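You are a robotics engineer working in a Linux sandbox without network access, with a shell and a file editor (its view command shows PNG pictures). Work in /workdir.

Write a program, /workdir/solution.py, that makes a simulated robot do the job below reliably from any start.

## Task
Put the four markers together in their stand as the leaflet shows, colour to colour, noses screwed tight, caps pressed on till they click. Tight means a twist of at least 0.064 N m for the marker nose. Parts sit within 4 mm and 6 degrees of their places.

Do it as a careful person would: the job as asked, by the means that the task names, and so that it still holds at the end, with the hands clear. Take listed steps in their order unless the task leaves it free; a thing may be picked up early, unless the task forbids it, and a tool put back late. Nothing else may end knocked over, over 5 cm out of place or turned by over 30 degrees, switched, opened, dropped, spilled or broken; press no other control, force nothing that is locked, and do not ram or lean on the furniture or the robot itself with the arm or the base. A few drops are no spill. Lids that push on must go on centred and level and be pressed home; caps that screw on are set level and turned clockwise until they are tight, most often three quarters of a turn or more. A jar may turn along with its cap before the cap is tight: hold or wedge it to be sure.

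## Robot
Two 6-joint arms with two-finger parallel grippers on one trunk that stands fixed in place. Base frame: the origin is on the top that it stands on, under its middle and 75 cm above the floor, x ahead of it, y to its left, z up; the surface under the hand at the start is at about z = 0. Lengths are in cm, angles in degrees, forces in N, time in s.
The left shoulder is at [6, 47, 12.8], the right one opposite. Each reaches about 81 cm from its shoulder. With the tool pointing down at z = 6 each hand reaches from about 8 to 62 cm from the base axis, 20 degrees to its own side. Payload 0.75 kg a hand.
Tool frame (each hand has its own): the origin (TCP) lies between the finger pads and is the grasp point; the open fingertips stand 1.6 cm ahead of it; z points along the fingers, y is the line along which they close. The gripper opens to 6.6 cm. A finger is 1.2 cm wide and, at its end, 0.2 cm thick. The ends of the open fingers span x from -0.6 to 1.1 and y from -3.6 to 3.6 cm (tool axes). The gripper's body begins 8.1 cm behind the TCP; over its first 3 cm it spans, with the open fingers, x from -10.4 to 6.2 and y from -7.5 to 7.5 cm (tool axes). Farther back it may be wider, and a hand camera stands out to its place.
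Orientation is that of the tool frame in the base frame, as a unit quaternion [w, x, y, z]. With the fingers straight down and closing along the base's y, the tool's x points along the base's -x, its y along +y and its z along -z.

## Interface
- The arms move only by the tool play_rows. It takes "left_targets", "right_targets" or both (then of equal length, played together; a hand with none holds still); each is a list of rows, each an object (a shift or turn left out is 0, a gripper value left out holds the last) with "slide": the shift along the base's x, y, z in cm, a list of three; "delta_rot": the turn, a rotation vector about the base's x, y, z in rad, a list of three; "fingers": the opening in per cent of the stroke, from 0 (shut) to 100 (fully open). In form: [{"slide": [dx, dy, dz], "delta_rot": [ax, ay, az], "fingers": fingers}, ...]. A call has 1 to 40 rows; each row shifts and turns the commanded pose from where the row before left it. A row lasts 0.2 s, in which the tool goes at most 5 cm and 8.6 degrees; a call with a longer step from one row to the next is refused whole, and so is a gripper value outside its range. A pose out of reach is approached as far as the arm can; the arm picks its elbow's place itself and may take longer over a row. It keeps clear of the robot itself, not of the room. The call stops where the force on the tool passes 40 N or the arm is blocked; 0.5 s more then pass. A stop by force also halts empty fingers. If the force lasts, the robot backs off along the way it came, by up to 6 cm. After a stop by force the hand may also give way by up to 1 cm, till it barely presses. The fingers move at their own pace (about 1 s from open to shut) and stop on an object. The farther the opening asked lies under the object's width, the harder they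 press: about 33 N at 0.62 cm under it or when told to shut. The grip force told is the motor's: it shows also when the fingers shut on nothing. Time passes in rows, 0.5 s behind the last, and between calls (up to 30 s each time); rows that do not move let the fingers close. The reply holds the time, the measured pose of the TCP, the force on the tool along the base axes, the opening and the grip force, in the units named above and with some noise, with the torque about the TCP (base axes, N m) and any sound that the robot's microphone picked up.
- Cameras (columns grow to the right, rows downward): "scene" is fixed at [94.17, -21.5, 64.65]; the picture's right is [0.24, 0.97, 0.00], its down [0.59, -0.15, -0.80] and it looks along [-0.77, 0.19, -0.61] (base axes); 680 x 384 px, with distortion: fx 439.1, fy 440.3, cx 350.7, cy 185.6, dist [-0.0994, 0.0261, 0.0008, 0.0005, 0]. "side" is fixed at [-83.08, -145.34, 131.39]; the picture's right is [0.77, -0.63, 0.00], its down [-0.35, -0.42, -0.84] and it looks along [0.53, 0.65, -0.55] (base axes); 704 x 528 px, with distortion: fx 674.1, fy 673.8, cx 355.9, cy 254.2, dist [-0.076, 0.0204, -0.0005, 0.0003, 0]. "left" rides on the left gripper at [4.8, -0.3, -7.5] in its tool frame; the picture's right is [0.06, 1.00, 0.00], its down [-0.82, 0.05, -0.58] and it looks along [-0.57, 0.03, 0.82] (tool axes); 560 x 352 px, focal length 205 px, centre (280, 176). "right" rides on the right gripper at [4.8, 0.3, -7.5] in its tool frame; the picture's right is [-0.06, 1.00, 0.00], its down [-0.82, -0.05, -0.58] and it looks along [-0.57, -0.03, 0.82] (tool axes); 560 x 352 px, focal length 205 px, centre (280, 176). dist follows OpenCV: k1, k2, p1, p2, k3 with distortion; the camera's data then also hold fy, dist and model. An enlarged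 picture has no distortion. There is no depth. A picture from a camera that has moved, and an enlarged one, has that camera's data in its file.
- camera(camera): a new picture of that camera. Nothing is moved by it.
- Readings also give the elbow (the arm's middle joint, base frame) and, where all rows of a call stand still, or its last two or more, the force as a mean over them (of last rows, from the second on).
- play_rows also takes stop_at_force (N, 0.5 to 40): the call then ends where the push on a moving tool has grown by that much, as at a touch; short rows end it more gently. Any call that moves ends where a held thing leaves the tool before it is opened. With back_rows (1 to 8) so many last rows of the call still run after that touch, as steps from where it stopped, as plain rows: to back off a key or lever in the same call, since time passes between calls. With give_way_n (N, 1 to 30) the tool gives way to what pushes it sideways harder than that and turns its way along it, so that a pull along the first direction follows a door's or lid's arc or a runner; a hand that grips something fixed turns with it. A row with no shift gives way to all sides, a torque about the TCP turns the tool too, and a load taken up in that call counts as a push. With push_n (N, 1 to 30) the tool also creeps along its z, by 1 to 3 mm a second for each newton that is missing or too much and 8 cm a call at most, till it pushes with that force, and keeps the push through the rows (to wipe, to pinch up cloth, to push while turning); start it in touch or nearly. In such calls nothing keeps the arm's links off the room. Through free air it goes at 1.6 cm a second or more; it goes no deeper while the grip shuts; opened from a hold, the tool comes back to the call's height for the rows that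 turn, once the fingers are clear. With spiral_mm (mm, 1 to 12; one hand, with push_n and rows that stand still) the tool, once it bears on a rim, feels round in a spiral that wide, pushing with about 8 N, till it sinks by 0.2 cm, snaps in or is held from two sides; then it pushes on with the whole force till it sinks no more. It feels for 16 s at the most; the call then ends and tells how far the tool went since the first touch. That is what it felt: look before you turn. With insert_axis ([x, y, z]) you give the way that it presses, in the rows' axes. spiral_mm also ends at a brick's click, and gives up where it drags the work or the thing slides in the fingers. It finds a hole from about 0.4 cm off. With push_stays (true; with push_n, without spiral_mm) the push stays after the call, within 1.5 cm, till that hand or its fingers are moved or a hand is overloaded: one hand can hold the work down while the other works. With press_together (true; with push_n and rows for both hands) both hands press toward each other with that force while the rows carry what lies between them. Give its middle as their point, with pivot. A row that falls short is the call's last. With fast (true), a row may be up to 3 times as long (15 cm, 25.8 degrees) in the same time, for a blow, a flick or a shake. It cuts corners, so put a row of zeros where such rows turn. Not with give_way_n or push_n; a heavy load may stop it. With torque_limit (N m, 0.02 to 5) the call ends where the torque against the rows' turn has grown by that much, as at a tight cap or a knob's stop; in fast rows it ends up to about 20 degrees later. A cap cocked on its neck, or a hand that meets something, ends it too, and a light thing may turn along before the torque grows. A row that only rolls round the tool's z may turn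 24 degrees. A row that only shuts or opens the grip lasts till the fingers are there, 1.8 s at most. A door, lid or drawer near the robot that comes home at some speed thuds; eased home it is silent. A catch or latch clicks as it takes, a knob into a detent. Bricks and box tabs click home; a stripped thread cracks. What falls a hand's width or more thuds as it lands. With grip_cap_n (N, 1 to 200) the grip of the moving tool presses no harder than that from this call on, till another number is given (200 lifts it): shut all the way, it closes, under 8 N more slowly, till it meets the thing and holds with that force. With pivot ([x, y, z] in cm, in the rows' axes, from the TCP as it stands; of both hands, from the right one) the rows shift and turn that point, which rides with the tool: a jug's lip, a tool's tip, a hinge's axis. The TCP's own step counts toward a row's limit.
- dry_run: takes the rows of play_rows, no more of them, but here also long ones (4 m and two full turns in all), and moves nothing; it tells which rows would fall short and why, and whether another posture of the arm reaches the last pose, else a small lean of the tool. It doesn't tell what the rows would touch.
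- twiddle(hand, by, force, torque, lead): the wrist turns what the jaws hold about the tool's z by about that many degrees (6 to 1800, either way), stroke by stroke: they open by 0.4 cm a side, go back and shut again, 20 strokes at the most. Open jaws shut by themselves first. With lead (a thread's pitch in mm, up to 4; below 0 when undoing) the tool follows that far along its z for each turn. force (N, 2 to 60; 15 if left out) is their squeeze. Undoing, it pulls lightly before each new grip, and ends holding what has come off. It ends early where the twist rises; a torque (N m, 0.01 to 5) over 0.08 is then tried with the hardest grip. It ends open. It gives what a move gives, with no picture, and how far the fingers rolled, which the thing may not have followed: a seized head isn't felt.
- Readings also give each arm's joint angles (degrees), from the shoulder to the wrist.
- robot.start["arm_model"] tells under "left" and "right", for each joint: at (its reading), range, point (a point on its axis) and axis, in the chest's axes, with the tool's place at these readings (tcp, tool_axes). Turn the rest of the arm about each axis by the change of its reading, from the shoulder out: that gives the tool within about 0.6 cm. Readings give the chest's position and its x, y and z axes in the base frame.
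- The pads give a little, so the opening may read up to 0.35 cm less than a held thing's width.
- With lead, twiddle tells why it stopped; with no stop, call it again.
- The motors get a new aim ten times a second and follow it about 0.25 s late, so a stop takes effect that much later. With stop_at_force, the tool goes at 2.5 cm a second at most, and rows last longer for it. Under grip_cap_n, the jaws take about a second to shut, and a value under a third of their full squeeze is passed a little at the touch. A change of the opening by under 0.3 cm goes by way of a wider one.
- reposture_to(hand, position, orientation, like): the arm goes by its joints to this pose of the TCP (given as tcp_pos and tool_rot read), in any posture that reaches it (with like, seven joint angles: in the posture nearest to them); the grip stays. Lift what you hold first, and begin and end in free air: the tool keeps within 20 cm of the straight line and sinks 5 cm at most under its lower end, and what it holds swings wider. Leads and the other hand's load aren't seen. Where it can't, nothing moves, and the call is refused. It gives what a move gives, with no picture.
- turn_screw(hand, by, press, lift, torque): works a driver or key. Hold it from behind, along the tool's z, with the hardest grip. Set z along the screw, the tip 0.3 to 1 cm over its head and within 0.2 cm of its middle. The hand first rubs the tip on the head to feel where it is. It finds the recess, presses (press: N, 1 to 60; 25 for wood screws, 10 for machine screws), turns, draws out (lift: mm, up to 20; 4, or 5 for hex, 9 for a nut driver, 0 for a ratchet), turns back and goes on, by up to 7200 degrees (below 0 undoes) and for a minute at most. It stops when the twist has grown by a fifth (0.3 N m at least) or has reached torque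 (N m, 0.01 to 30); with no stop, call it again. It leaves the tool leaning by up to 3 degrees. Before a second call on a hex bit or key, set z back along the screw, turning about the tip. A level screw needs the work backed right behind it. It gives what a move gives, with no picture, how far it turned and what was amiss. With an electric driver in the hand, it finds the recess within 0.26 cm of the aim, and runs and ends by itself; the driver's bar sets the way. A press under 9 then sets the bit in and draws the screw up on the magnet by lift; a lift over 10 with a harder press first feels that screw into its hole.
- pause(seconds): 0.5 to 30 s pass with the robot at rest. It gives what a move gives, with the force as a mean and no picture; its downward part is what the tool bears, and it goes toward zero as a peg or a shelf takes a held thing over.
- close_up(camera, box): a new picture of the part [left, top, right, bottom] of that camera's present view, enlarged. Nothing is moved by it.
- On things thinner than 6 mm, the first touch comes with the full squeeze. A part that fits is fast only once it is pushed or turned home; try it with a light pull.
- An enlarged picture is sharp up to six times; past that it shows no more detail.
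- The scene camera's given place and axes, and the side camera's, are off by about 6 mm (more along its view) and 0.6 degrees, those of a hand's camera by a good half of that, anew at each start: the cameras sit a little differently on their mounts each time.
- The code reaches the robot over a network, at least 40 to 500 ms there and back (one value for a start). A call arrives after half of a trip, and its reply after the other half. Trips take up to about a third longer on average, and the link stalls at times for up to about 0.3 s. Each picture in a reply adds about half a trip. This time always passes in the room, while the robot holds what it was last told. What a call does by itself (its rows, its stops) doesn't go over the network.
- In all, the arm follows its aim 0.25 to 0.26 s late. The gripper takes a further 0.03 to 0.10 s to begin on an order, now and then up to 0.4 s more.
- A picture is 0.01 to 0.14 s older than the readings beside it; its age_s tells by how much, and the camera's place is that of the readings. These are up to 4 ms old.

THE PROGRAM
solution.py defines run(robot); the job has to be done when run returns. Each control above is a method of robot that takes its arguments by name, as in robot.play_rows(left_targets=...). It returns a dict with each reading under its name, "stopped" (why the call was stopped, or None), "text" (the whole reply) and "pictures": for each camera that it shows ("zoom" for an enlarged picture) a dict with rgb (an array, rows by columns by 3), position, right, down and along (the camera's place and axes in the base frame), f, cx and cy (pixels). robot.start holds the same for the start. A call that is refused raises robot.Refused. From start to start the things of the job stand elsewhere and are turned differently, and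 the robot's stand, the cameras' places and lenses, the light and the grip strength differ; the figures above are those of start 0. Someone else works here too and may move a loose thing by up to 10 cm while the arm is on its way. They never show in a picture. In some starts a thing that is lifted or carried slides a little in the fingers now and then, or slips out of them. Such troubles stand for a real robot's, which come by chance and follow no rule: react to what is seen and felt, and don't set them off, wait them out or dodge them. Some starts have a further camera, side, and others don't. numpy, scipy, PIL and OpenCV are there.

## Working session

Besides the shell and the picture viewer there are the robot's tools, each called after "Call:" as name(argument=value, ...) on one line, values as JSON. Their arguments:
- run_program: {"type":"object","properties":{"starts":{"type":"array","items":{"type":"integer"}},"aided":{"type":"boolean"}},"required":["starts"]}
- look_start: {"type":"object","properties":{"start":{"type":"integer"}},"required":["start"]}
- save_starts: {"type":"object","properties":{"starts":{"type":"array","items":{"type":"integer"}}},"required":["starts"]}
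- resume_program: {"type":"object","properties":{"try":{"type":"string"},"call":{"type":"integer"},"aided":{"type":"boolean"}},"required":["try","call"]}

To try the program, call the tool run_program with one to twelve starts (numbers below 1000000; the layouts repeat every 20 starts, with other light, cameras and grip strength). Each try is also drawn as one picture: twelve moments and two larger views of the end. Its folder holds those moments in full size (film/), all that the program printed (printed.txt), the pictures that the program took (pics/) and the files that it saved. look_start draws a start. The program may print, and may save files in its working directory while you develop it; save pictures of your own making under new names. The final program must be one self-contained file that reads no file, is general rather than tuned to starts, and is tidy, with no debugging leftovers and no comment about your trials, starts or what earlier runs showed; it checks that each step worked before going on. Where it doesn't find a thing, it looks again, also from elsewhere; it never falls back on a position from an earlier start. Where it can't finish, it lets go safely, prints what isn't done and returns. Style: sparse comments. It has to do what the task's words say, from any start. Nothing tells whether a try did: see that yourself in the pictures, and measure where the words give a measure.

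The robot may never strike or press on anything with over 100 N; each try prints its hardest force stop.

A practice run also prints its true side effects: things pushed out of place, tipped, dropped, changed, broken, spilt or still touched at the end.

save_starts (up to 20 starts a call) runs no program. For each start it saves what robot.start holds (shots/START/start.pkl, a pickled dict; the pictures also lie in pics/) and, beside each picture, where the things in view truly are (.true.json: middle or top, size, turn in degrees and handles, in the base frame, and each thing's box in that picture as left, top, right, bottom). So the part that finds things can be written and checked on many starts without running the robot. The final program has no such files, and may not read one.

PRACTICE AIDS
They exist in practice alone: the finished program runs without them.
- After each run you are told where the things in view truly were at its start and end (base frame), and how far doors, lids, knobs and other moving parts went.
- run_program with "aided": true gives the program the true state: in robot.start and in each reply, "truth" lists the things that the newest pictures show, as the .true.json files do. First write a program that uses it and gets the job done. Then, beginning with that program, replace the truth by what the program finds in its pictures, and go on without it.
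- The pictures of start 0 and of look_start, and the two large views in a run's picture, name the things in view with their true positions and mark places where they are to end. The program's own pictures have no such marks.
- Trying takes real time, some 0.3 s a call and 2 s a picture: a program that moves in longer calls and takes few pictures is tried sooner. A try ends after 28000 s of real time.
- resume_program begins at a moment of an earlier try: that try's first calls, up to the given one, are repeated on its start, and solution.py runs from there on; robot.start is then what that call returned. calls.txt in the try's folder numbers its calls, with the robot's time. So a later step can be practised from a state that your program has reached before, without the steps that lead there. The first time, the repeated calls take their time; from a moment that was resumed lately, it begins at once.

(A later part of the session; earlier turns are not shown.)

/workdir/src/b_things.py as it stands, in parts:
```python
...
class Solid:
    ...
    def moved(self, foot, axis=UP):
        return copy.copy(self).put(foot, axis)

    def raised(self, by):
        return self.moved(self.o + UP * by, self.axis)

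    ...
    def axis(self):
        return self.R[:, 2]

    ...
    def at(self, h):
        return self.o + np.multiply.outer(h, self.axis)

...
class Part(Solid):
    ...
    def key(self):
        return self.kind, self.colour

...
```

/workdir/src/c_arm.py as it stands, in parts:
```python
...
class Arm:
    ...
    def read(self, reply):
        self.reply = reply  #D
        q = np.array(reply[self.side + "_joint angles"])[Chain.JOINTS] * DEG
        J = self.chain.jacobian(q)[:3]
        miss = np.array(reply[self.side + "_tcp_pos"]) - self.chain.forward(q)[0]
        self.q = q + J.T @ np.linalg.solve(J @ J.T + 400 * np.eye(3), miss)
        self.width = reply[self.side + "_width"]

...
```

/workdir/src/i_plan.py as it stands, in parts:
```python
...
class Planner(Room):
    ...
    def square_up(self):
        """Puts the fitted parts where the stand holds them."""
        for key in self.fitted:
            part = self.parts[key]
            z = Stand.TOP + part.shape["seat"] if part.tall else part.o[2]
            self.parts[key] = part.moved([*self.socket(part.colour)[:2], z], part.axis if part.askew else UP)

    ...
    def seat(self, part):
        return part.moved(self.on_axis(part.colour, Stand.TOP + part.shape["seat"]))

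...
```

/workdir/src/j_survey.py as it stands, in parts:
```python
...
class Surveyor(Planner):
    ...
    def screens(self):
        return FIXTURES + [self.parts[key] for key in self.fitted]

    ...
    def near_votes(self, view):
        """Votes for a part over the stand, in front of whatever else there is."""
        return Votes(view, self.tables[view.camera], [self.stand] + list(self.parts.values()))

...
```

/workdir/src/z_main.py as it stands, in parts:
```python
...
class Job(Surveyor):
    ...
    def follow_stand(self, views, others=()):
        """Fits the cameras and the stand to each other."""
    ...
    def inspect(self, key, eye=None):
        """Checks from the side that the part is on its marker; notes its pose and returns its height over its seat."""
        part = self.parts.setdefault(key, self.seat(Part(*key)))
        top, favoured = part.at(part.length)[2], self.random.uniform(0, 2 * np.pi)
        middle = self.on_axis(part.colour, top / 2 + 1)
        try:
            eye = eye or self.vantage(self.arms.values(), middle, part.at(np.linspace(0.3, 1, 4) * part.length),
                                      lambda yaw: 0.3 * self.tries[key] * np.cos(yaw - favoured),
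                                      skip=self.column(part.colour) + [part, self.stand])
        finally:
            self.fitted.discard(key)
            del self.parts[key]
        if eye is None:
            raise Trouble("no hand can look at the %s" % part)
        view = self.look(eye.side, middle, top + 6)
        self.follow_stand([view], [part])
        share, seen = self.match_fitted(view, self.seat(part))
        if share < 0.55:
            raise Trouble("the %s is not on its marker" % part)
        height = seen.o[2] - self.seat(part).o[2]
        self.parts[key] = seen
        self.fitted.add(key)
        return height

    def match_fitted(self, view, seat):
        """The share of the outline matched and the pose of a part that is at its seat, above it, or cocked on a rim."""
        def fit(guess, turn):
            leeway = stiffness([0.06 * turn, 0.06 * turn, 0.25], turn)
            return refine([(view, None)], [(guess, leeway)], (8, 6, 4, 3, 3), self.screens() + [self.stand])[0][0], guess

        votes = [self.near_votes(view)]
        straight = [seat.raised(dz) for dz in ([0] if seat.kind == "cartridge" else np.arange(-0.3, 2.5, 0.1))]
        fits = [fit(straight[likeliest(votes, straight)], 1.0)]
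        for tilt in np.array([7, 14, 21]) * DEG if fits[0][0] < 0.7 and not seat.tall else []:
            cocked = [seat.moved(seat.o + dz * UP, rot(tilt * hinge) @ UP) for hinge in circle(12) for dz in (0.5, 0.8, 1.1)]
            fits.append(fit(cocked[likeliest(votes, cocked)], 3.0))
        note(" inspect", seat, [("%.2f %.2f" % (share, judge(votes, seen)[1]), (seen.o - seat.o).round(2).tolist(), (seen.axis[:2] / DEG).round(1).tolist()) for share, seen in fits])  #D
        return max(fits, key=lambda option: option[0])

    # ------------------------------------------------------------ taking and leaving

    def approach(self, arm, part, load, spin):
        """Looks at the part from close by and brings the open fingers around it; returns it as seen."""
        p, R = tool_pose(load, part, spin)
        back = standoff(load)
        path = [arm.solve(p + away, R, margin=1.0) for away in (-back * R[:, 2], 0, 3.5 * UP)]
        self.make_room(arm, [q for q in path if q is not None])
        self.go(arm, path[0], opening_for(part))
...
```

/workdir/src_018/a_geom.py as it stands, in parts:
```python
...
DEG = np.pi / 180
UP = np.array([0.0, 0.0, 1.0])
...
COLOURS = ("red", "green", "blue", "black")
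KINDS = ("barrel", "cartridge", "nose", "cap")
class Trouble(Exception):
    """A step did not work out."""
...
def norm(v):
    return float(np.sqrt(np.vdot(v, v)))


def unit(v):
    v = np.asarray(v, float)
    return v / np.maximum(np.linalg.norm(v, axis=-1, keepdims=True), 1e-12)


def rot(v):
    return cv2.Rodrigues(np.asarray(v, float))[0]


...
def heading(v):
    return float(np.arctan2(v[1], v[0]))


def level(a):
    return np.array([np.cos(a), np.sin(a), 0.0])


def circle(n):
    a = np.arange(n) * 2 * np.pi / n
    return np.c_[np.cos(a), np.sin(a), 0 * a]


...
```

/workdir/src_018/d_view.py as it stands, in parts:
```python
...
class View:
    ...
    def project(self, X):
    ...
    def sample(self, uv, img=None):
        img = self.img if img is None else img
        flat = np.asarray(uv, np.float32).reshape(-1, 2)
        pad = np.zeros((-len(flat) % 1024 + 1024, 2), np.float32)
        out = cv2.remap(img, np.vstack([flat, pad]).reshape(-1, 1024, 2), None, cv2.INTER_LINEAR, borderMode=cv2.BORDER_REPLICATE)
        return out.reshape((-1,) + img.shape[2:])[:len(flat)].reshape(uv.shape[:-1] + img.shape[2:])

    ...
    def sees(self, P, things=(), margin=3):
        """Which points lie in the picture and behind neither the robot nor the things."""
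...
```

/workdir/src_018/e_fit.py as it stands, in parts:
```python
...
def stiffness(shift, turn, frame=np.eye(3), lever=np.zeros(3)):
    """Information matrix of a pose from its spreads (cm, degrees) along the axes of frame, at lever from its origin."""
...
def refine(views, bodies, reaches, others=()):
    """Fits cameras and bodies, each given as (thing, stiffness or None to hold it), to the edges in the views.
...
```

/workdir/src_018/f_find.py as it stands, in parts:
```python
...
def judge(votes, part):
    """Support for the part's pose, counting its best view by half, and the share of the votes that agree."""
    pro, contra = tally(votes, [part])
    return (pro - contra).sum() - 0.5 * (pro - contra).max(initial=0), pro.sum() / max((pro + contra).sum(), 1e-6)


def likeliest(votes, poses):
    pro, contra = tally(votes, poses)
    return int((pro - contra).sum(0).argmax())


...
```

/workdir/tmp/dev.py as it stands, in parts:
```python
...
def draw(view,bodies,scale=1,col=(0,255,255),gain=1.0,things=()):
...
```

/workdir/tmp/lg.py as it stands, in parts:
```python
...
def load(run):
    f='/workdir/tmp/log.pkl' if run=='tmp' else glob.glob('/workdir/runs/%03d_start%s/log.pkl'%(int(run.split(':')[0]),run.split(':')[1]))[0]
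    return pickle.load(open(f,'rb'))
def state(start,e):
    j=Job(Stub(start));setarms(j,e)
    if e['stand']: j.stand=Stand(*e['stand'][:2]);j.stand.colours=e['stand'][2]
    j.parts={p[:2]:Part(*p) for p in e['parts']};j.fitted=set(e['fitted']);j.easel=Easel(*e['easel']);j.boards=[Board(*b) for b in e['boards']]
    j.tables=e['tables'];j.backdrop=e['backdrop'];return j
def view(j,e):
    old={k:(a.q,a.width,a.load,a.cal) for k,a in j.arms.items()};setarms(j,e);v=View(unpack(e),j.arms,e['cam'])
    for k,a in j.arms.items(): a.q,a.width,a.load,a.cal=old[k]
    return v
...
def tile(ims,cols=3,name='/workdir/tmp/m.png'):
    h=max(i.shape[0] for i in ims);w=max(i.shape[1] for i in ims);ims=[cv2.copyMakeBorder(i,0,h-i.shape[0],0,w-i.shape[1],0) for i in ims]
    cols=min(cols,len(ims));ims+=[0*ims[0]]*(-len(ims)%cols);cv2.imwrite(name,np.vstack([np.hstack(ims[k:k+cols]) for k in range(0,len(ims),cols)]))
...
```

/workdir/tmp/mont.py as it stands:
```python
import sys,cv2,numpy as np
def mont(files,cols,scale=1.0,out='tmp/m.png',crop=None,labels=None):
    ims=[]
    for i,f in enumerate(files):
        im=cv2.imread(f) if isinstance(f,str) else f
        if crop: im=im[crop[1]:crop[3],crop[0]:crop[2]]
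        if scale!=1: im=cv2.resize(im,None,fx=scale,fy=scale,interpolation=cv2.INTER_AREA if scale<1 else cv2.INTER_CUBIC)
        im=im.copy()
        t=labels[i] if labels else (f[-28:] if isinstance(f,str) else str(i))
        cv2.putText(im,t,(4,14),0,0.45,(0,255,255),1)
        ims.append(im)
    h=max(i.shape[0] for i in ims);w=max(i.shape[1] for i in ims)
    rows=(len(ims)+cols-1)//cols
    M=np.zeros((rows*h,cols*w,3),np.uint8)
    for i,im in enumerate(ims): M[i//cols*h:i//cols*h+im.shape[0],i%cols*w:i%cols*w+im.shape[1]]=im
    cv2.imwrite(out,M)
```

```bash
cd /workdir && grep -h "inspect .* barrel" runs/018_start*/notes.txt | cut -c1-120 | head -16; python3 - <<'EOF'
def sub(f, a, b):
    s=open(f).read(); assert s.count(a)==1,(f,a,s.count(a)); open(f,'w').write(s.replace(a,b))
def between(f,a,b,new):
    s=open(f).read(); i=s.index(a); j=s.index(b,i); open(f,'w').write(s[:i]+new+s[j:])
Z='src/z_main.py'
sub(Z,'''        share, seen = self.match_fitted(view, self.seat(part))
        if share < 0.55:
            raise Trouble("the %s is not on its marker" % part)
''','''        seen = self.match_fitted(view, self.seat(part))
''')
between(Z,'    def match_fitted(self','    # ------------------------------------------------------------ taking and leaving','''    def match_fitted(self, view, seat):
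        """The pose of a part that is at its seat, somewhat above it, or cocked on its barrel."""
        def fit(guess, turn):
            leeway = stiffness([0.06 * turn, 0.06 * turn, 0.25], turn)
            share = refine([(view, None)], [(guess, leeway)], (8, 6, 4, 3, 3), self.screens() + [self.stand])[0][0]
            return share - 0.05 * turn - 0.04 * abs(guess.o[2] - seat.o[2]), guess

        votes = [self.near_votes(view)]
        fits = [fit(seat.raised(dz), 1.0) for dz in (0, 0.3, 0.6, 0.9, 1.4, 2.0, 2.6)]
        for tilt in np.array([7, 14, 21]) * DEG if seat.kind == "nose" else []:
            cocked = [seat.moved(seat.o + dz * UP, rot(tilt * hinge) @ UP) for hinge in circle(12) for dz in (0.5, 0.8)]
            fits.append(fit(cocked[likeliest(votes, cocked)], 3.0))
        merit, seen = max(fits, key=lambda option: option[0])
        note(" inspect", seat, seen.o - seat.o, seen.axis[:2] / DEG, "merit %.2f agree %.2f" % (merit, judge(votes, seen)[1]), [round(m, 2) for m, _ in fits])  #D
        if merit < 0.45 or judge(votes, seen)[1] < 0.5:
            raise Trouble("the %s is not on its marker" % seat)
        return seen

''')
EOF
cat > tmp/e1.py <<'EOF'
from lg import *
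import re
def note(*a): OUT.append(' '.join(map(str,a)))
import dev; dev.note=note
def tr(j,v,k):
    try: return j.match_fitted(v,j.seat(Part(*k)))
    except Trouble: return None
for r in sys.argv[1:]:
    start,log=load(r);L=open('/workdir/runs/%03d_start%s/notes.txt'%(int(r.split(':')[0]),r.split(':')[1])).read().split('\n')
    for l in L:
        m=re.search(r' p(\d+)  inspect (\w+) (\w+) ',l)
        if not m: continue
        i=int(m[1]);key=(m[3],m[2]);e=log[i];j=state(start,e);v=view(j,e);OUT=[]
        j.fitted.discard(key);j.parts.pop(key,None);j.square_up()
        j.follow_stand([v],[j.seat(Part(*key))]);OUT=[]
        seen=tr(j,v,key);o=OUT[-1][9:];a=''
        if key[0]!='cap' and seen:
            j.parts[key]=seen;j.fitted.add(key);nk=(KINDS[KINDS.index(key[0])+1],key[1])
            if tr(j,v,nk): a+='FALSE '+OUT[-1]
        if key[0]=='barrel' and seen:
            j.parts.pop(key);j.fitted.discard(key)
            for c in COLOURS:
                if ('barrel',c) not in j.fitted and c!=key[1] and tr(j,v,('barrel',c)): a+='FALSE '+OUT[-1]
        print(r,i,re.sub(' +',' ',o),a)
EOF
cd tmp && time timeout 500 python3 e1.py 18:200 18:202 18:205 18:207
```

```text
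 145.8 #77 p25  inspect green barrel [-0.    0.05 -0.04] [2.14 0.61] share 0.87 agree 0.88
 189.6 #104 p31  inspect blue barrel [-0.01 -0.01  0.08] [ 0.15 -0.31] share 0.79 agree 0.89
 251.6 #132 p37  inspect red barrel [-0.04  0.01 -0.04] [-1.76  1.57] share 0.94 agree 0.92
 294.2 #157 p43  inspect black barrel [-0.01  0.02 -0.03] [-2.02  1.57] share 0.90 agree 0.89
 141.6 #75 p25  inspect black barrel [ 0.01  0.05 -0.02] [1.52 1.4 ] share 0.87 agree 0.89
 188.1 #107 p31  inspect red barrel [-0.03  0.05 -0.01] [1.67 0.33] share 0.80 agree 0.88
 235.2 #134 p37  inspect blue barrel [ 0.03 -0.    0.  ] [-0.26  0.18] share 0.74 agree 0.88
 279.9 #161 p43  inspect green barrel [-0.03  0.06 -0.03] [-1.6   1.66] share 0.88 agree 0.90
 133.0 #72 p25  inspect black barrel [ 0.03  0.03 -0.02] [1.85 1.09] share 0.89 agree 0.86
 184.0 #100 p31  inspect red barrel [ 0.07  0.02 -0.07] [2.48 0.96] share 0.80 agree 0.88
 233.3 #127 p37  inspect blue barrel [ 0.02  0.02 -0.04] [2.79 0.86] share 0.94 agree 0.89
 309.8 #185 p45  inspect green barrel [ 0.01  0.02 -0.02] [2.51 1.47] share 0.89 agree 0.88
 201.9 #128 p33  inspect green barrel [-0.01  0.06  0.01] [-0.02  0.17] share 0.84 agree 0.86
 248.8 #159 p39  inspect blue barrel [ 0.01 -0.04 -0.01] [2.19 1.64] share 0.84 agree 0.93
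 299.5 #193 p45  inspect red barrel [-0.01  0.07 -0.04] [3.14 0.82] share 0.90 agree 0.89
 345.2 #217 p51  inspect black barrel [ 0.   -0.02 -0.02] [2.8 0. ] share 0.82 agree 0.91
18:200 25 green barrel [-0. 0.05 -0.11] [2.16 0.59] merit 0.83 agree 0.88 [np.float64(0.83), np.float64(0.45), np.float64(0.47), np.float64(0.46), np.float64(0.43), np.float64(0.58), np.float64(0.5)] 
18:200 31 blue barrel [ 0.03 0.02 -0.1 ] [2.03 0.8 ] merit 0.77 agree 0.89 [np.float64(0.77), np.float64(0.72), np.float64(0.48), np.float64(0.43), np.float64(0.65), np.float64(0.53), np.float64(0.35)] 
18:200 37 red barrel [-0.03 0.01 -0.11] [-1.8 1.57] merit 0.89 agree 0.93 [np.float64(0.89), np.float64(0.65), np.float64(0.72), np.float64(0.63), np.float64(0.48), np.float64(0.45), np.float64(0.47)] FALSE  inspect black barrel [-0.06 -0.04  0.07] [-1.27  1.11] merit 0.49 agree 0.77 [np.float64(0.48), np.float64(0.49), np.float64(0.2), np.float64(0.18), np.float64(0.26), np.float64(0.41), np.float64(0.36)]
18:200 43 black barrel [-0.01 0.02 -0.1 ] [-2. 1.57] merit 0.85 agree 0.89 [np.float64(0.85), np.float64(0.85), np.float64(0.59), np.float64(0.66), np.float64(0.5), np.float64(0.37), np.float64(0.4)] 
18:200 56 green cartridge [-0. -0.01 -0.06] [-0.12 -0.33] merit 0.76 agree 0.00 [np.float64(0.76), np.float64(0.76), np.float64(0.38), np.float64(0.39), np.float64(0.17), np.float64(0.28), np.float64(0.17)] 
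18:200 62 blue cartridge [-0.01 0. -0.02] [-0.24 -0.04] merit 0.88 agree 0.00 [np.float64(0.88), np.float64(0.86), np.float64(0.49), np.float64(0.5), np.float64(0.39), np.float64(0.3), np.float64(0.25)] 
18:200 70 red cartridge [-0.01 -0.01 0.06] [-0.67 -0.16] merit 0.73 agree 0.00 [np.float64(0.71), np.float64(0.73), np.float64(0.24), np.float64(0.27), np.float64(0.14), np.float64(0.09), np.float64(0.04)] 
18:200 90 black cartridge [-0. -0.01 0.01] [ 0.1 -0.26] merit 0.91 agree 0.00 [np.float64(0.91), np.float64(0.91), np.float64(0.42), np.float64(0.49), np.float64(0.34), np.float64(0.29), np.float64(0.25)] 
18:200 96 green nose [-0.08 0.05 0.55] [0.31 0.05] merit 0.76 agree 0.99 [np.float64(0.42), np.float64(0.76), np.float64(0.76), np.float64(0.75), np.float64(0.32), np.float64(0.19), np.float64(0.19), np.float64(0.7), np.float64(0.72), np.float64(0.46)] 
18:200 98 green nose [-0.12 0.06 -0.03] [-0.18 -0.13] merit 0.79 agree 1.00 [np.float64(0.79), np.float64(0.78), np.float64(0.78), np.float64(0.51), np.float64(0.43), np.float64(0.2), np.float64(0.23), np.float64(0.76), np.float64(0.76), np.float64(0.74)] 
18:200 104 blue nose [-0.08 -0.11 0.5 ] [ 0.97 -18.59] merit 0.74 agree 0.96 [np.float64(0.35), np.float64(0.43), np.float64(0.45), np.float64(0.73), np.float64(0.71), np.float64(0.29), np.float64(0.17), np.float64(0.63), np.float64(0.72), np.float64(0.74)] 
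18:200 106 blue nose [0.01 0.01 0. ] [-0.22 0.38] merit 0.78 agree 0.96 [np.float64(0.78), np.float64(0.78), np.float64(0.78), np.float64(0.42), np.float64(0.2), np.float64(0.13), np.float64(0.09), np.float64(0.7), np.float64(0.72), np.float64(0.7)] 
18:200 114 red nose [-0.02 0.03 0.61] [ 0.42 -0.34] merit 0.77 agree 0.99 [np.float64(0.51), np.float64(0.77), np.float64(0.77), np.float64(0.77), np.float64(0.51), np.float64(0.25), np.float64(0.07), np.float64(0.66), np.float64(0.67), np.float64(0.54)] 
18:200 116 red nose [-0.01 -0.03 -0. ] [-0.32 0.23] merit 0.80 agree 0.99 [np.float64(0.8), np.float64(0.79), np.float64(0.44), np.float64(0.44), np.float64(0.29), np.float64(0.14), np.float64(0.17), np.float64(0.7), np.float64(0.71), np.float64(0.68)] 
18:200 126 black nose [0.06 0.05 0.56] [-0.4 0.46] merit 0.75 agree 0.97 [np.float64(0.52), np.float64(0.75), np.float64(0.75), np.float64(0.74), np.float64(0.75), np.float64(0.16), np.float64(0.08), np.float64(0.66), np.float64(0.64), np.float64(0.53)] 
18:200 128 black nose [-0.04 -0.03 -0. ] [-0.42 0.25] merit 0.78 agree 0.95 [np.float64(0.77), np.float64(0.78), np.float64(0.78), np.float64(0.54), np.float64(0.13), np.float64(0.09), np.float64(0.08), np.float64(0.7), np.float64(0.72), np.float64(0.24)] 
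18:200 136 green cap [-0.05 0.06 0.1 ] [-0.13 -0.76] merit 0.89 agree 1.00 [np.float64(0.89), np.float64(0.89), np.float64(0.48), np.float64(0.5), np.float64(0.34), np.float64(0.22), np.float64(0.22)] 
18:200 142 blue cap [ 0. -0.01 -0.01] [-0.12 -0.13] merit 0.88 agree 0.99 [np.float64(0.86), np.float64(0.88), np.float64(0.87), np.float64(0.52), np.float64(0.48), np.float64(0.26), np.float64(0.24)] 
18:200 148 red cap [ 0. -0.03 0.06] [-1.09 0.32] merit 0.80 agree 0.98 [np.float64(0.79), np.float64(0.79), np.float64(0.8), np.float64(0.44), np.float64(0.43), np.float64(0.31), np.float64(0.3)] 
18:200 154 black cap [-0. 0.04 0.09] [-0.65 -0.01] merit 0.85 agree 0.96 [np.float64(0.84), np.float64(0.85), np.float64(0.83), np.float64(0.52), np.float64(0.44), np.float64(0.46), np.float64(0.24)] 
18:202 25 black barrel [ 0.01 0.04 -0.09] [1.53 1.42] merit 0.81 agree 0.89 [np.float64(0.79), np.float64(0.81), np.float64(0.5), np.float64(0.47), np.float64(0.62), np.float64(0.53), np.float64(0.4)] 
18:202 31 red barrel [-0.03 0.04 -0.09] [1.85 0.45] merit 0.79 agree 0.88 [np.float64(0.79), np.float64(0.77), np.float64(0.46), np.float64(0.44), np.float64(0.34), np.float64(0.52), np.float64(0.44)] 
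18:202 37 blue barrel [ 0.03 -0. -0.07] [-0.18 0.17] merit 0.68 agree 0.88 [np.float64(0.68), np.float64(0.46), np.float64(0.52), np.float64(0.44), np.float64(0.45), np.float64(0.4), np.float64(0.38)] 
18:202 43 green barrel [-0.02 0.04 0.03] [ 0.77 -0.75] merit 0.77 agree 0.90 [np.float64(0.77), np.float64(0.71), np.float64(0.54), np.float64(0.61), np.float64(0.55), np.float64(0.56), np.float64(0.45)] 
18:202 49 black cartridge [-0.02 -0. 0.03] [-0.86 -0.21] merit 0.86 agree 0.00 [np.float64(0.84), np.float64(0.86), np.float64(0.45), np.float64(0.46), np.float64(0.41), np.float64(0.29), np.float64(0.16)] 
18:202 55 red cartridge [-0.02 0. 0. ] [-0.74 0.19] merit 0.93 agree 0.00 [np.float64(0.93), np.float64(0.48), np.float64(0.56), np.float64(0.57), np.float64(0.44), np.float64(0.24), np.float64(0.28)] 
18:202 61 blue cartridge [-0.01 -0. 0.07] [-0.54 -0.05] merit 0.91 agree 0.00 [np.float64(0.91), np.float64(0.9), np.float64(0.54), np.float64(0.51), np.float64(0.29), np.float64(0.27), np.float64(0.2)] 
18:202 67 green cartridge [-0.02 -0.01 0.13] [-0.8 -0.5] merit 0.84 agree 0.00 [np.float64(0.84), np.float64(0.84), np.float64(0.48), np.float64(0.48), np.float64(0.35), np.float64(0.26), np.float64(0.2)] 
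18:202 73 black nose [-0.02 -0.07 0.52] [-0.14 -0.12] merit 0.74 agree 0.97 [np.float64(0.56), np.float64(0.73), np.float64(0.74), np.float64(0.74), np.float64(0.45), np.float64(0.21), np.float64(0.11), np.float64(0.66), np.float64(0.66), np.float64(0.58)] 
18:202 75 black nose [-0.04 0.03 -0.02] [-0.51 -0.28] merit 0.77 agree 0.95 [np.float64(0.77), np.float64(0.77), np.float64(0.77), np.float64(0.4), np.float64(0.22), np.float64(0.21), np.float64(0.22), np.float64(0.69), np.float64(0.69), np.float64(0.65)] 
18:202 81 red nose [-0.02 0.02 0.62] [-0.04 0.48] merit 0.75 agree 1.00 [np.float64(0.48), np.float64(0.75), np.float64(0.75), np.float64(0.74), np.float64(0.41), np.float64(0.18), np.float64(0.2), np.float64(0.67), np.float64(0.69), np.float64(0.68)] 
18:202 83 red nose [-0.05 0.05 -0.07] [-0.39 -0.13] merit 0.81 agree 0.99 [np.float64(0.79), np.float64(0.8), np.float64(0.81), np.float64(0.26), np.float64(0.13), np.float64(0.12), np.float64(0.08), np.float64(0.7), np.float64(0.73), np.float64(0.72)] 
18:202 89 blue nose [-0.1 -0.18 0.39] [ 1.7 -11.69] merit 0.69 agree 0.98 [np.float64(0.3), np.float64(0.25), np.float64(0.25), np.float64(0.27), np.float64(0.05), np.float64(-0.02), np.float64(-0.02), np.float64(0.66), np.float64(0.69), np.float64(0.68)] 
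18:202 160 green nose [-0.01 -0.07 0.48] [-0.25 -0.16] merit 0.75 agree 0.99 [np.float64(0.52), np.float64(0.75), np.float64(0.75), np.float64(0.74), np.float64(0.43), np.float64(0.2), np.float64(0.16), np.float64(0.7), np.float64(0.73), np.float64(0.57)] 
18:202 162 green nose [-0.08 0.01 0.07] [0.05 0.36] merit 0.76 agree 0.99 [np.float64(0.76), np.float64(0.76), np.float64(0.58), np.float64(0.56), np.float64(0.38), np.float64(0.28), np.float64(0.33), np.float64(0.69), np.float64(0.37), np.float64(0.36)] 
18:202 272 black cap [-0.07 0.01 0.12] [-0.56 -0.85] merit 0.81 agree 0.98 [np.float64(0.81), np.float64(0.81), np.float64(0.49), np.float64(0.48), np.float64(0.42), np.float64(0.33), np.float64(0.27)] 
18:202 278 red cap [-0.14 -0.02 0.05] [-0.61 -0.49] merit 0.86 agree 0.99 [np.float64(0.86), np.float64(0.85), np.float64(0.75), np.float64(0.52), np.float64(0.43), np.float64(0.4), np.float64(0.29)] 
18:202 280 red cap [-0.03 -0.05 0.04] [-0.3 0.63] merit 0.78 agree 0.79 [np.float64(0.78), np.float64(0.78), np.float64(0.77), np.float64(0.41), np.float64(0.29), np.float64(0.21), np.float64(0.1)] 
18:202 286 green cap [-0.03 0.01 -0.02] [-0.14 -0.35] merit 0.85 agree 0.99 [np.float64(0.84), np.float64(0.85), np.float64(0.56), np.float64(0.63), np.float64(0.5), np.float64(0.4), np.float64(0.27)] 
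18:205 25 black barrel [ 0.03 0.02 -0.09] [1.83 1.09] merit 0.82 agree 0.86 [np.float64(0.82), np.float64(0.51), np.float64(0.52), np.float64(0.5), np.float64(0.61), np.float64(0.49), np.float64(0.41)] 
18:205 31 red barrel [ 0.08 0.02 -0.14] [2.5 1.02] merit 0.76 agree 0.88 [np.float64(0.76), np.float64(0.63), np.float64(0.48), np.float64(0.49), np.float64(0.58), np.float64(0.33), np.float64(0.39)] 
18:205 37 blue barrel [ 0.01 0.02 -0.11] [2.81 0.76] merit 0.88 agree 0.90 [np.float64(0.88), np.float64(0.88), np.float64(0.42), np.float64(0.43), np.float64(0.65), np.float64(0.59), np.float64(0.46)] 
18:205 45 green barrel [ 0. 0.02 -0.1 ] [2.65 1.53] merit 0.84 agree 0.88 [np.float64(0.84), np.float64(0.76), np.float64(0.49), np.float64(0.63), np.float64(0.63), np.float64(0.34), np.float64(0.35)] 
18:205 51 black cartridge [-0.01 -0. -0.01] [-0.61 0.06] merit 0.82 agree 0.00 [np.float64(0.82), np.float64(0.5), np.float64(0.47), np.float64(0.47), np.float64(0.4), np.float64(0.35), np.float64(0.19)] 
18:205 57 red cartridge [-0.01 0.01 -0.02] [-0.7 0.36] merit 0.82 agree 0.00 [np.float64(0.82), np.float64(0.35), np.float64(0.42), np.float64(0.47), np.float64(0.4), np.float64(0.24), np.float64(0.23)] 
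18:205 63 blue cartridge [-0.01 -0.01 0.05] [-0.48 -0.15] merit 0.84 agree 0.00 [np.float64(0.77), np.float64(0.84), np.float64(0.33), np.float64(0.34), np.float64(0.22), np.float64(0.27), np.float64(0.2)] 
18:205 69 green cartridge [0.01 0. 0.07] [0.66 0.31] merit 0.70 agree 0.00 [np.float64(0.7), np.float64(0.68), np.float64(0.23), np.float64(0.33), np.float64(0.13), np.float64(0.29), np.float64(0.13)] 
18:205 75 black nose [-0.03 0.04 0.67] [0.21 0.38] merit 0.76 agree 0.95 [np.float64(0.54), np.float64(0.69), np.float64(0.73), np.float64(0.73), np.float64(0.76), np.float64(0.21), np.float64(0.1), np.float64(0.64), np.float64(0.61), np.float64(0.51)] 
18:205 77 black nose [-0.01 0.04 -0.11] [ 0.28 -0.35] merit 0.76 agree 0.87 [np.float64(0.76), np.float64(0.76), np.float64(0.51), np.float64(0.5), np.float64(0.33), np.float64(0.27), np.float64(0.18), np.float64(0.67), np.float64(0.65), np.float64(0.51)] 
18:205 83 red nose [-0. -0. 0.62] [0.14 0.49] merit 0.74 agree 0.98 [np.float64(0.54), np.float64(0.74), np.float64(0.74), np.float64(0.74), np.float64(0.57), np.float64(0.16), np.float64(0.16), np.float64(0.63), np.float64(0.67), np.float64(0.53)] 
18:205 85 red nose [-0.02 0.03 -0.11] [-0.19 -0.43] merit 0.78 agree 0.99 [np.float64(0.77), np.float64(0.78), np.float64(0.44), np.float64(0.33), np.float64(0.16), np.float64(0.12), np.float64(0.15), np.float64(0.7), np.float64(0.72), np.float64(0.69)] 
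18:205 91 blue nose [ 0.01 -0.16 0.44] [ -8.33 -13.54] merit 0.68 agree 0.96 [np.float64(0.25), np.float64(0.28), np.float64(0.33), np.float64(0.3), np.float64(0.23), np.float64(0.08), np.float64(0.06), np.float64(0.33), np.float64(0.68), np.float64(0.58)] 
18:205 175 green nose [ 0.02 -0.05 0.61] [ 0.22 -0.7 ] merit 0.74 agree 0.94 [np.float64(0.53), np.float64(0.57), np.float64(0.73), np.float64(0.74), np.float64(0.67), np.float64(0.19), np.float64(0.06), np.float64(0.64), np.float64(0.61), np.float64(0.6)] 
18:205 177 green nose [-0.02 0.02 -0.04] [ 0.06 -0.6 ] merit 0.78 agree 0.96 [np.float64(0.76), np.float64(0.76), np.float64(0.78), np.float64(0.45), np.float64(0.18), np.float64(0.22), np.float64(0.14), np.float64(0.69), np.float64(0.53), np.float64(0.25)] 
18:205 287 black cap [0.04 0.02 0.05] [-0.88 0.48] merit 0.80 agree 0.96 [np.float64(0.8), np.float64(0.8), np.float64(0.8), np.float64(0.43), np.float64(0.44), np.float64(0.25), np.float64(0.21)] 
18:205 293 red cap [-0.02 0.02 0.08] [0.95 0.07] merit 0.77 agree 1.00 [np.float64(0.75), np.float64(0.77), np.float64(0.6), np.float64(0.57), np.float64(0.45), np.float64(0.42), np.float64(0.4)] 
18:205 295 red cap [-0.02 -0.05 0.15] [ 0.28 -0.2 ] merit 0.87 agree 0.99 [np.float64(0.82), np.float64(0.87), np.float64(0.61), np.float64(0.61), np.float64(0.46), np.float64(0.29), np.float64(0.18)] 
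18:205 301 green cap [-0.02 0.02 0.18] [-0.1 -0.13] merit 0.90 agree 0.95 [np.float64(0.77), np.float64(0.9), np.float64(0.9), np.float64(0.61), np.float64(0.45), np.float64(0.38), np.float64(0.26)] 
18:207 33 green barrel [-0.04 0.05 -0.02] [-0.13 0.16] merit 0.79 agree 0.86 [np.float64(0.78), np.float64(0.79), np.float64(0.55), np.float64(0.51), np.float64(0.41), np.float64(0.35), np.float64(0.37)] 
18:207 39 blue barrel [ 0.01 -0.05 -0.08] [2.27 1.72] merit 0.80 agree 0.93 [np.float64(0.8), np.float64(0.79), np.float64(0.35), np.float64(0.39), np.float64(0.58), np.float64(0.48), np.float64(0.34)] 
18:207 45 red barrel [-0.01 0.06 -0.12] [3.17 0.86] merit 0.87 agree 0.89 [np.float64(0.87), np.float64(0.87), np.float64(0.43), np.float64(0.4), np.float64(0.56), np.float64(0.6), np.float64(0.44)] 
18:207 51 black barrel [-0.01 -0.01 -0.09] [ 2.82 -0.07] merit 0.79 agree 0.91 [np.float64(0.76), np.float64(0.79), np.float64(0.37), np.float64(0.42), np.float64(0.53), np.float64(0.4), np.float64(0.44)] 
18:207 67 green cartridge [ 0. -0.01 0.07] [-0.15 0.06] merit 0.86 agree 0.00 [np.float64(0.86), np.float64(0.86), np.float64(0.45), np.float64(0.45), np.float64(0.5), np.float64(0.36), np.float64(0.33)] 
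18:207 176 red cartridge [-0. -0. 0.05] [-0.09 0.22] merit 0.95 agree 0.00 [np.float64(0.95), np.float64(0.95), np.float64(0.41), np.float64(0.48), np.float64(0.38), np.float64(0.2), np.float64(0.11)] 
18:207 182 black cartridge [ 0.01 -0. -0.05] [0.41 0.24] merit 0.88 agree 0.00 [np.float64(0.88), np.float64(0.42), np.float64(0.41), np.float64(0.46), np.float64(0.4), np.float64(0.37), np.float64(0.25)] 
18:207 190 blue cartridge [-0. 0.01 0.11] [0.23 0.36] merit 0.86 agree 0.00 [np.float64(0.84), np.float64(0.86), np.float64(0.48), np.float64(0.42), np.float64(0.35), np.float64(0.26), np.float64(0.11)] 
18:207 210 green nose [0.05 0.03 0.62] [-0.04 -0. ] merit 0.73 agree 0.96 [np.float64(0.5), np.float64(0.72), np.float64(0.73), np.float64(0.73), np.float64(0.72), np.float64(0.19), np.float64(0.12), np.float64(0.65), np.float64(0.66), np.float64(0.55)] 
18:207 212 green nose [-0.04 0.02 -0.02] [-0.33 0.14] merit 0.82 agree 0.99 [np.float64(0.82), np.float64(0.82), np.float64(0.78), np.float64(0.5), np.float64(0.27), np.float64(0.18), np.float64(0.31), np.float64(0.77), np.float64(0.51), np.float64(0.27)] 
18:207 218 blue nose [ 0.02 -0.03 0.56] [ 0.83 -0.35] merit 0.79 agree 0.99 [np.float64(0.51), np.float64(0.79), np.float64(0.78), np.float64(0.79), np.float64(0.35), np.float64(0.22), np.float64(0.03), np.float64(0.63), np.float64(0.61), np.float64(0.65)] 
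18:207 220 blue nose [-0. 0.02 -0.03] [-0.23 0.15] merit 0.78 agree 1.00 [np.float64(0.77), np.float64(0.78), np.float64(0.7), np.float64(0.52), np.float64(0.27), np.float64(0.2), np.float64(0.19), np.float64(0.67), np.float64(0.52), np.float64(0.4)] 
18:207 226 red nose [0.02 0.07 0.62] [-0.18 -0.17] merit 0.79 agree 0.99 [np.float64(0.46), np.float64(0.46), np.float64(0.79), np.float64(0.79), np.float64(0.35), np.float64(0.26), np.float64(0.22), np.float64(0.7), np.float64(0.66), np.float64(0.7)] 
18:207 228 red nose [-0.02 0. 0.05] [ 0.09 -0.36] merit 0.81 agree 0.99 [np.float64(0.79), np.float64(0.81), np.float64(0.81), np.float64(0.49), np.float64(0.32), np.float64(0.28), np.float64(0.23), np.float64(0.76), np.float64(0.76), np.float64(0.4)] 
18:207 234 black nose [-0.02 0.03 0.6 ] [0.24 0.43] merit 0.74 agree 0.90 [np.float64(0.64), np.float64(0.61), np.float64(0.74), np.float64(0.74), np.float64(0.54), np.float64(0.22), np.float64(0.08), np.float64(0.65), np.float64(0.23), np.float64(0.11)] 
18:207 236 black nose [-0.01 -0.03 0.03] [-0.23 0.4 ] merit 0.77 agree 0.95 [np.float64(0.77), np.float64(0.77), np.float64(0.77), np.float64(0.46), np.float64(0.18), np.float64(0.14), np.float64(0.13), np.float64(0.7), np.float64(0.71), np.float64(0.67)] 
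18:207 242 green cap [0.02 0. 0.03] [ 0.75 -0.57] merit 0.87 agree 0.99 [np.float64(0.87), np.float64(0.86), np.float64(0.85), np.float64(0.51), np.float64(0.35), np.float64(0.3), np.float64(0.13)] 
18:207 248 blue cap [ 0.06 -0.04 0.04] [-0. -0.15] merit 0.81 agree 0.98 [np.float64(0.81), np.float64(0.8), np.float64(0.54), np.float64(0.53), np.float64(0.42), np.float64(0.31), np.float64(0.23)] 
18:207 250 blue cap [ 0.05 -0. 0.03] [ 0.1 -0.45] merit 0.84 agree 1.00 [np.float64(0.84), np.float64(0.82), np.float64(0.55), np.float64(0.67), np.float64(0.62), np.float64(0.31), np.float64(0.23)] 
18:207 256 red cap [0.06 0.04 0.02] [-0.05 -0.03] merit 0.89 agree 0.99 [np.float64(0.87), np.float64(0.89), np.float64(0.88), np.float64(0.44), np.float64(0.31), np.float64(0.33), np.float64(0.17)] 
18:207 262 black cap [ 0.03 0.1 -0. ] [ 0.79 -0.45] merit 0.81 agree 0.98 [np.float64(0.81), np.float64(0.79), np.float64(0.8), np.float64(0.45), np.float64(0.33), np.float64(0.28), np.float64(0.21)] 
real	1m39.634s
user	1m48.565s
sys	0m1.904s
```

```bash
cd /workdir/tmp && cat > e2.py <<'EOF'
from lg import *
import dev; dev.note=lambda *a:0
ims=[]
for r,i,c in (('18:205',37,'blue'),('18:207',45,'red'),('18:200',25,'green')):
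    start,log=load(r);e=log[i];j=state(start,e);v=view(j,e);key=('barrel',c)
    j.fitted.discard(key);j.parts.pop(key,None);j.square_up();b=j.seat(Part(*key));j.follow_stand([v],[b]);b=j.seat(Part(*key))
    u=v.project(b.at(8.3)).astype(int);S=6
    for B in([],[b]):
        im=draw(v,B,S);ims.append(im[max(u[1]-45,0)*S:(u[1]+40)*S,(u[0]-35)*S:(u[0]+35)*S])
tile(ims[::2]+ims[1::2],3)
EOF
timeout 100 python3 e2.py
```

```text
(no output)
```

View /workdir/tmp/m.png

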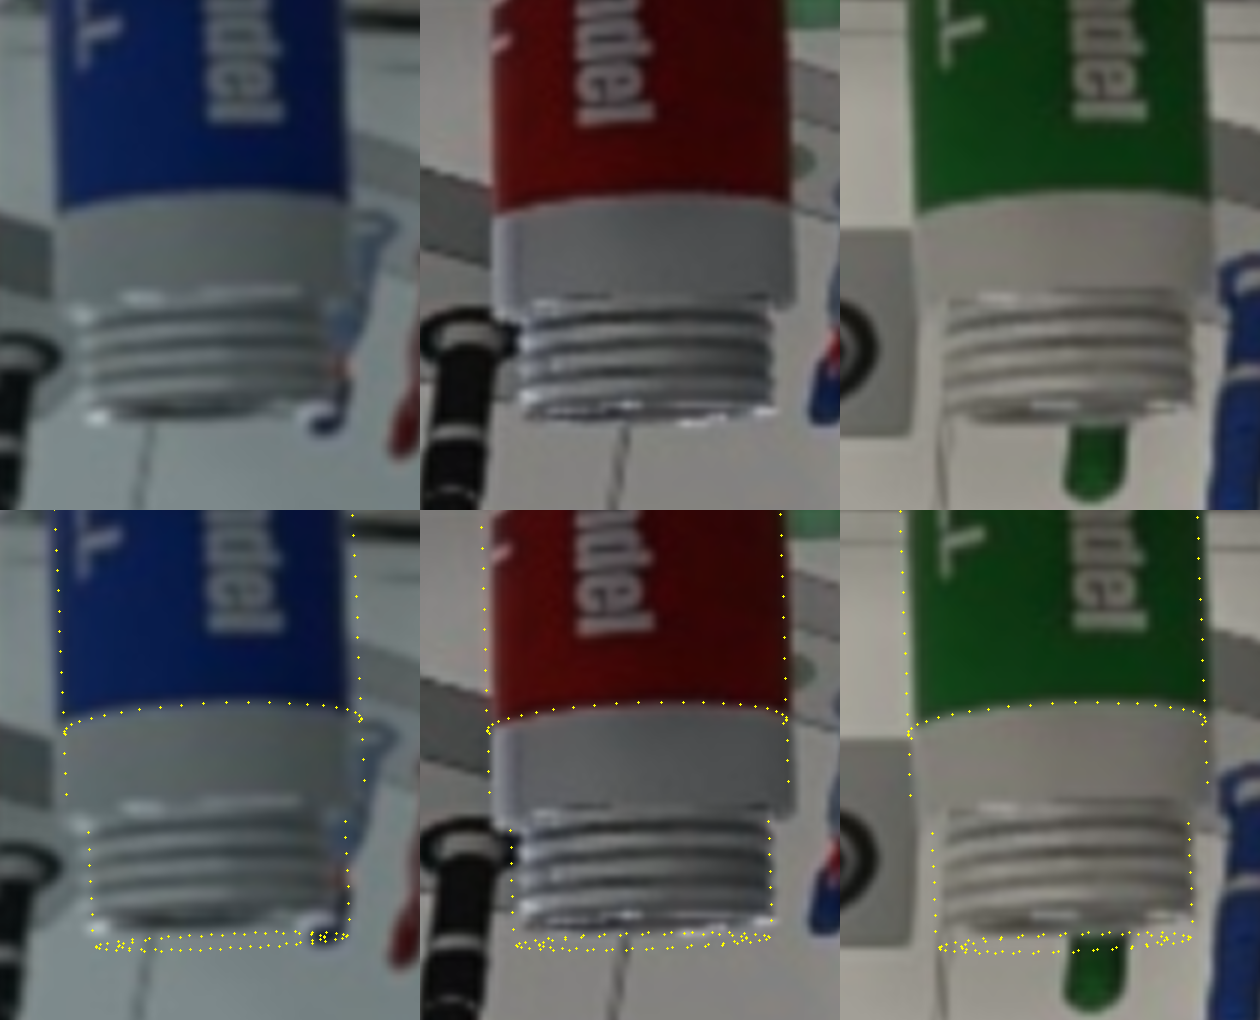

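```bash
cd /workdir/tmp && cat > e3.py <<'EOF'
from lg import *
import re,dev; dev.note=lambda *a:0
D=[]
for r in ('18:200','18:202','18:205','18:207'):
    start,log=load(r);L=open('/workdir/runs/%03d_start%s/notes.txt'%(18,r.split(':')[1])).read().split('\n');cur=None;n=0
    for l in L:
        m=re.search(r' p(\d+) insert (\w+) (\w+)',l)
        if m: cur=(m[3],m[2]);n=0
        m=re.search(r' p(\d+)  inspect (\w+) barrel',l);I=[]
        if m: I=[int(m[1])]
        m=re.search(r' p(\d+)   align',l)
        if m and cur[0]=='cartridge' and n<1: I=[int(m[1])-1,int(m[1])];n+=1
        if not I: continue
        e=log[I[0]];j=state(start,e);V=[view(j,log[i]) for i in I];key=('barrel',cur[1])
        j.fitted.add(key);j.parts[key]=Part(*key);j.square_up()
        held=[a.held() for a in j.arms.values() if a.load and len(I)>1]
        j.follow_stand(V,held);b=j.parts[key];sh=b.shape;b.shape=dict(sh,circles=[])
        refine([(v,None) for v in V],[(b,stiffness([.06,.06,1e-3],1e-3))],(7,5,3,3),[p for p in j.screens() if p is not b]+[j.stand]+held);b.shape=sh
        for k,v in enumerate(V): D.append((v,b,[p for p in j.screens() if p is not b]+[j.stand]+held,len(I)>1 and k==0))
def prof(name,pts,vals,own=False):
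    out=[]
    for x in vals:
        G=[]
        for v,b,th,o in D:
            if o!=own: continue
            P,T=pts(b,v,x);P=P+b.o*[1,1,0]+UP*.75
            keep=v.sees(P,th)
            if keep.sum()<3: continue
            P,T=P[keep],T[keep];uv=v.project(P);n=unit(v.project(P+1e-3*T)-uv)[:,::-1]*[1,-1]
            G.append(np.sqrt(np.abs(v.sample(uv+.5*n)-v.sample(uv-.5*n)).mean(-1)).mean())
        out.append(np.mean(G))
    print(name,len(G),' '.join('%.2f:%.2f'%x for x in zip(vals,out)))
def arc(h,r,far=False,half=60):
    def f(b,v,x):
        a=heading(v.C-b.o)+np.pi*far+np.linspace(-half,half,15)*DEG;o=np.c_[np.cos(a),np.sin(a),0*a]
        return (x if r is None else r)*o+(x if h is None else h)*UP,np.cross(UP,o)
    return f
def sides(h0,h1):
    def f(b,v,x):
        a=heading(v.C-b.o);c=np.arccos(x/norm((v.C-b.o)[:2]));P=np.array([x*level(a+s*c)+h*UP for s in(-1,1) for h in np.linspace(h0,h1,6)]);return P,np.tile(UP,(12,1))
    return f
print([round(np.arcsin(unit(v.C-b.at(9.5))[2])/DEG) for v,b,_,o in D])
prof('white',arc(None,1.135),np.arange(7.7,8.15,.04));prof('low',arc(None,1.135),np.arange(3.7,4.15,.04))
prof('shoulder',arc(None,1.12),np.arange(8.3,8.9,.04))
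prof('top far',arc(None,.93,True),np.arange(9.2,9.7,.04));prof('top near',arc(None,.93),np.arange(9.2,9.7,.04))
prof('neck',sides(8.8,9.3),np.arange(.84,1.08,.02));prof('body',sides(5,7.5),np.arange(1.04,1.24,.02));prof('band',sides(8.05,8.45),np.arange(1.04,1.24,.02))
prof('own far r',arc(9.45,None,True,90),np.arange(.6,1.2,.03),True);prof('own near r',arc(9.45,None,False,90),np.arange(.6,1.2,.03),True)
EOF
timeout 300 python3 e3.py
```

```text
[4, 6, 4, 4, 64, 22, 71, 22, 76, 38, 78, 38, 4, 4, 27, 3, 64, 22, 70, 22, 77, 37, 78, 39, 4, 2, 4, 4, 66, 22, 67, 21, 71, 38, 71, 20, 26, 5, 4, 3, 56, 21, 62, 22, 62, 20, 61, 20, 66, 37, 72, 22, 72, 38]
white 35 7.70:0.92 7.74:1.07 7.78:1.42 7.82:2.28 7.86:3.74 7.90:4.85 7.94:4.67 7.98:3.25 8.02:1.99 8.06:1.42 8.10:1.12 8.14:0.96
low 35 3.70:1.28 3.74:1.31 3.78:1.41 3.82:1.56 3.86:2.18 3.90:3.55 3.94:4.41 3.98:3.91 4.02:2.70 4.06:1.84 4.10:1.48 4.14:1.31
shoulder 35 8.30:0.72 8.34:0.70 8.38:0.70 8.42:0.71 8.46:0.72 8.50:0.85 8.54:1.23 8.58:1.89 8.62:2.25 8.66:2.12 8.70:2.24 8.74:2.59 8.78:2.70 8.82:2.85 8.86:2.96
top far 35 9.20:2.55 9.24:2.75 9.28:3.31 9.32:3.62 9.36:3.47 9.40:3.28 9.44:3.56 9.48:3.73 9.52:3.16 9.56:2.44 9.60:2.08 9.64:1.74 9.68:1.62
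top near 35 9.20:2.85 9.24:2.90 9.28:2.18 9.32:2.93 9.36:2.96 9.40:3.41 9.44:3.35 9.48:3.27 9.52:3.84 9.56:3.83 9.60:3.23 9.64:2.47 9.68:2.03
neck 35 0.84:2.03 0.86:2.11 0.88:2.25 0.90:2.41 0.92:2.63 0.94:2.87 0.96:3.26 0.98:3.38 1.00:3.12 1.02:2.74 1.04:2.36 1.06:2.06 1.08:1.90
body 35 1.04:3.17 1.06:3.53 1.08:3.87 1.10:4.18 1.12:4.32 1.14:4.21 1.16:3.79 1.18:3.06 1.20:2.35 1.22:1.79
band 35 1.04:1.65 1.06:1.82 1.08:1.99 1.10:2.28 1.12:2.65 1.14:3.15 1.16:3.52 1.18:3.37 1.20:2.88 1.22:2.28
own far r 16 0.60:2.21 0.63:2.44 0.66:2.53 0.69:2.65 0.72:2.94 0.75:3.41 0.78:4.11 0.81:4.69 0.84:4.23 0.87:3.06 0.90:2.11 0.93:2.11 0.96:2.65 0.99:2.92 1.02:2.73 1.05:2.22 1.08:1.79 1.11:1.42 1.14:1.17 1.17:1.12
own near r 14 0.60:1.26 0.63:1.38 0.66:1.88 0.69:3.04 0.72:4.37 0.75:5.03 0.78:5.17 0.81:4.76 0.84:3.56 0.87:2.31 0.90:1.95 0.93:2.87 0.96:3.71 0.99:3.70 1.02:3.02 1.05:2.42 1.08:2.05 1.11:2.07 1.14:1.98 1.17:1.95
```

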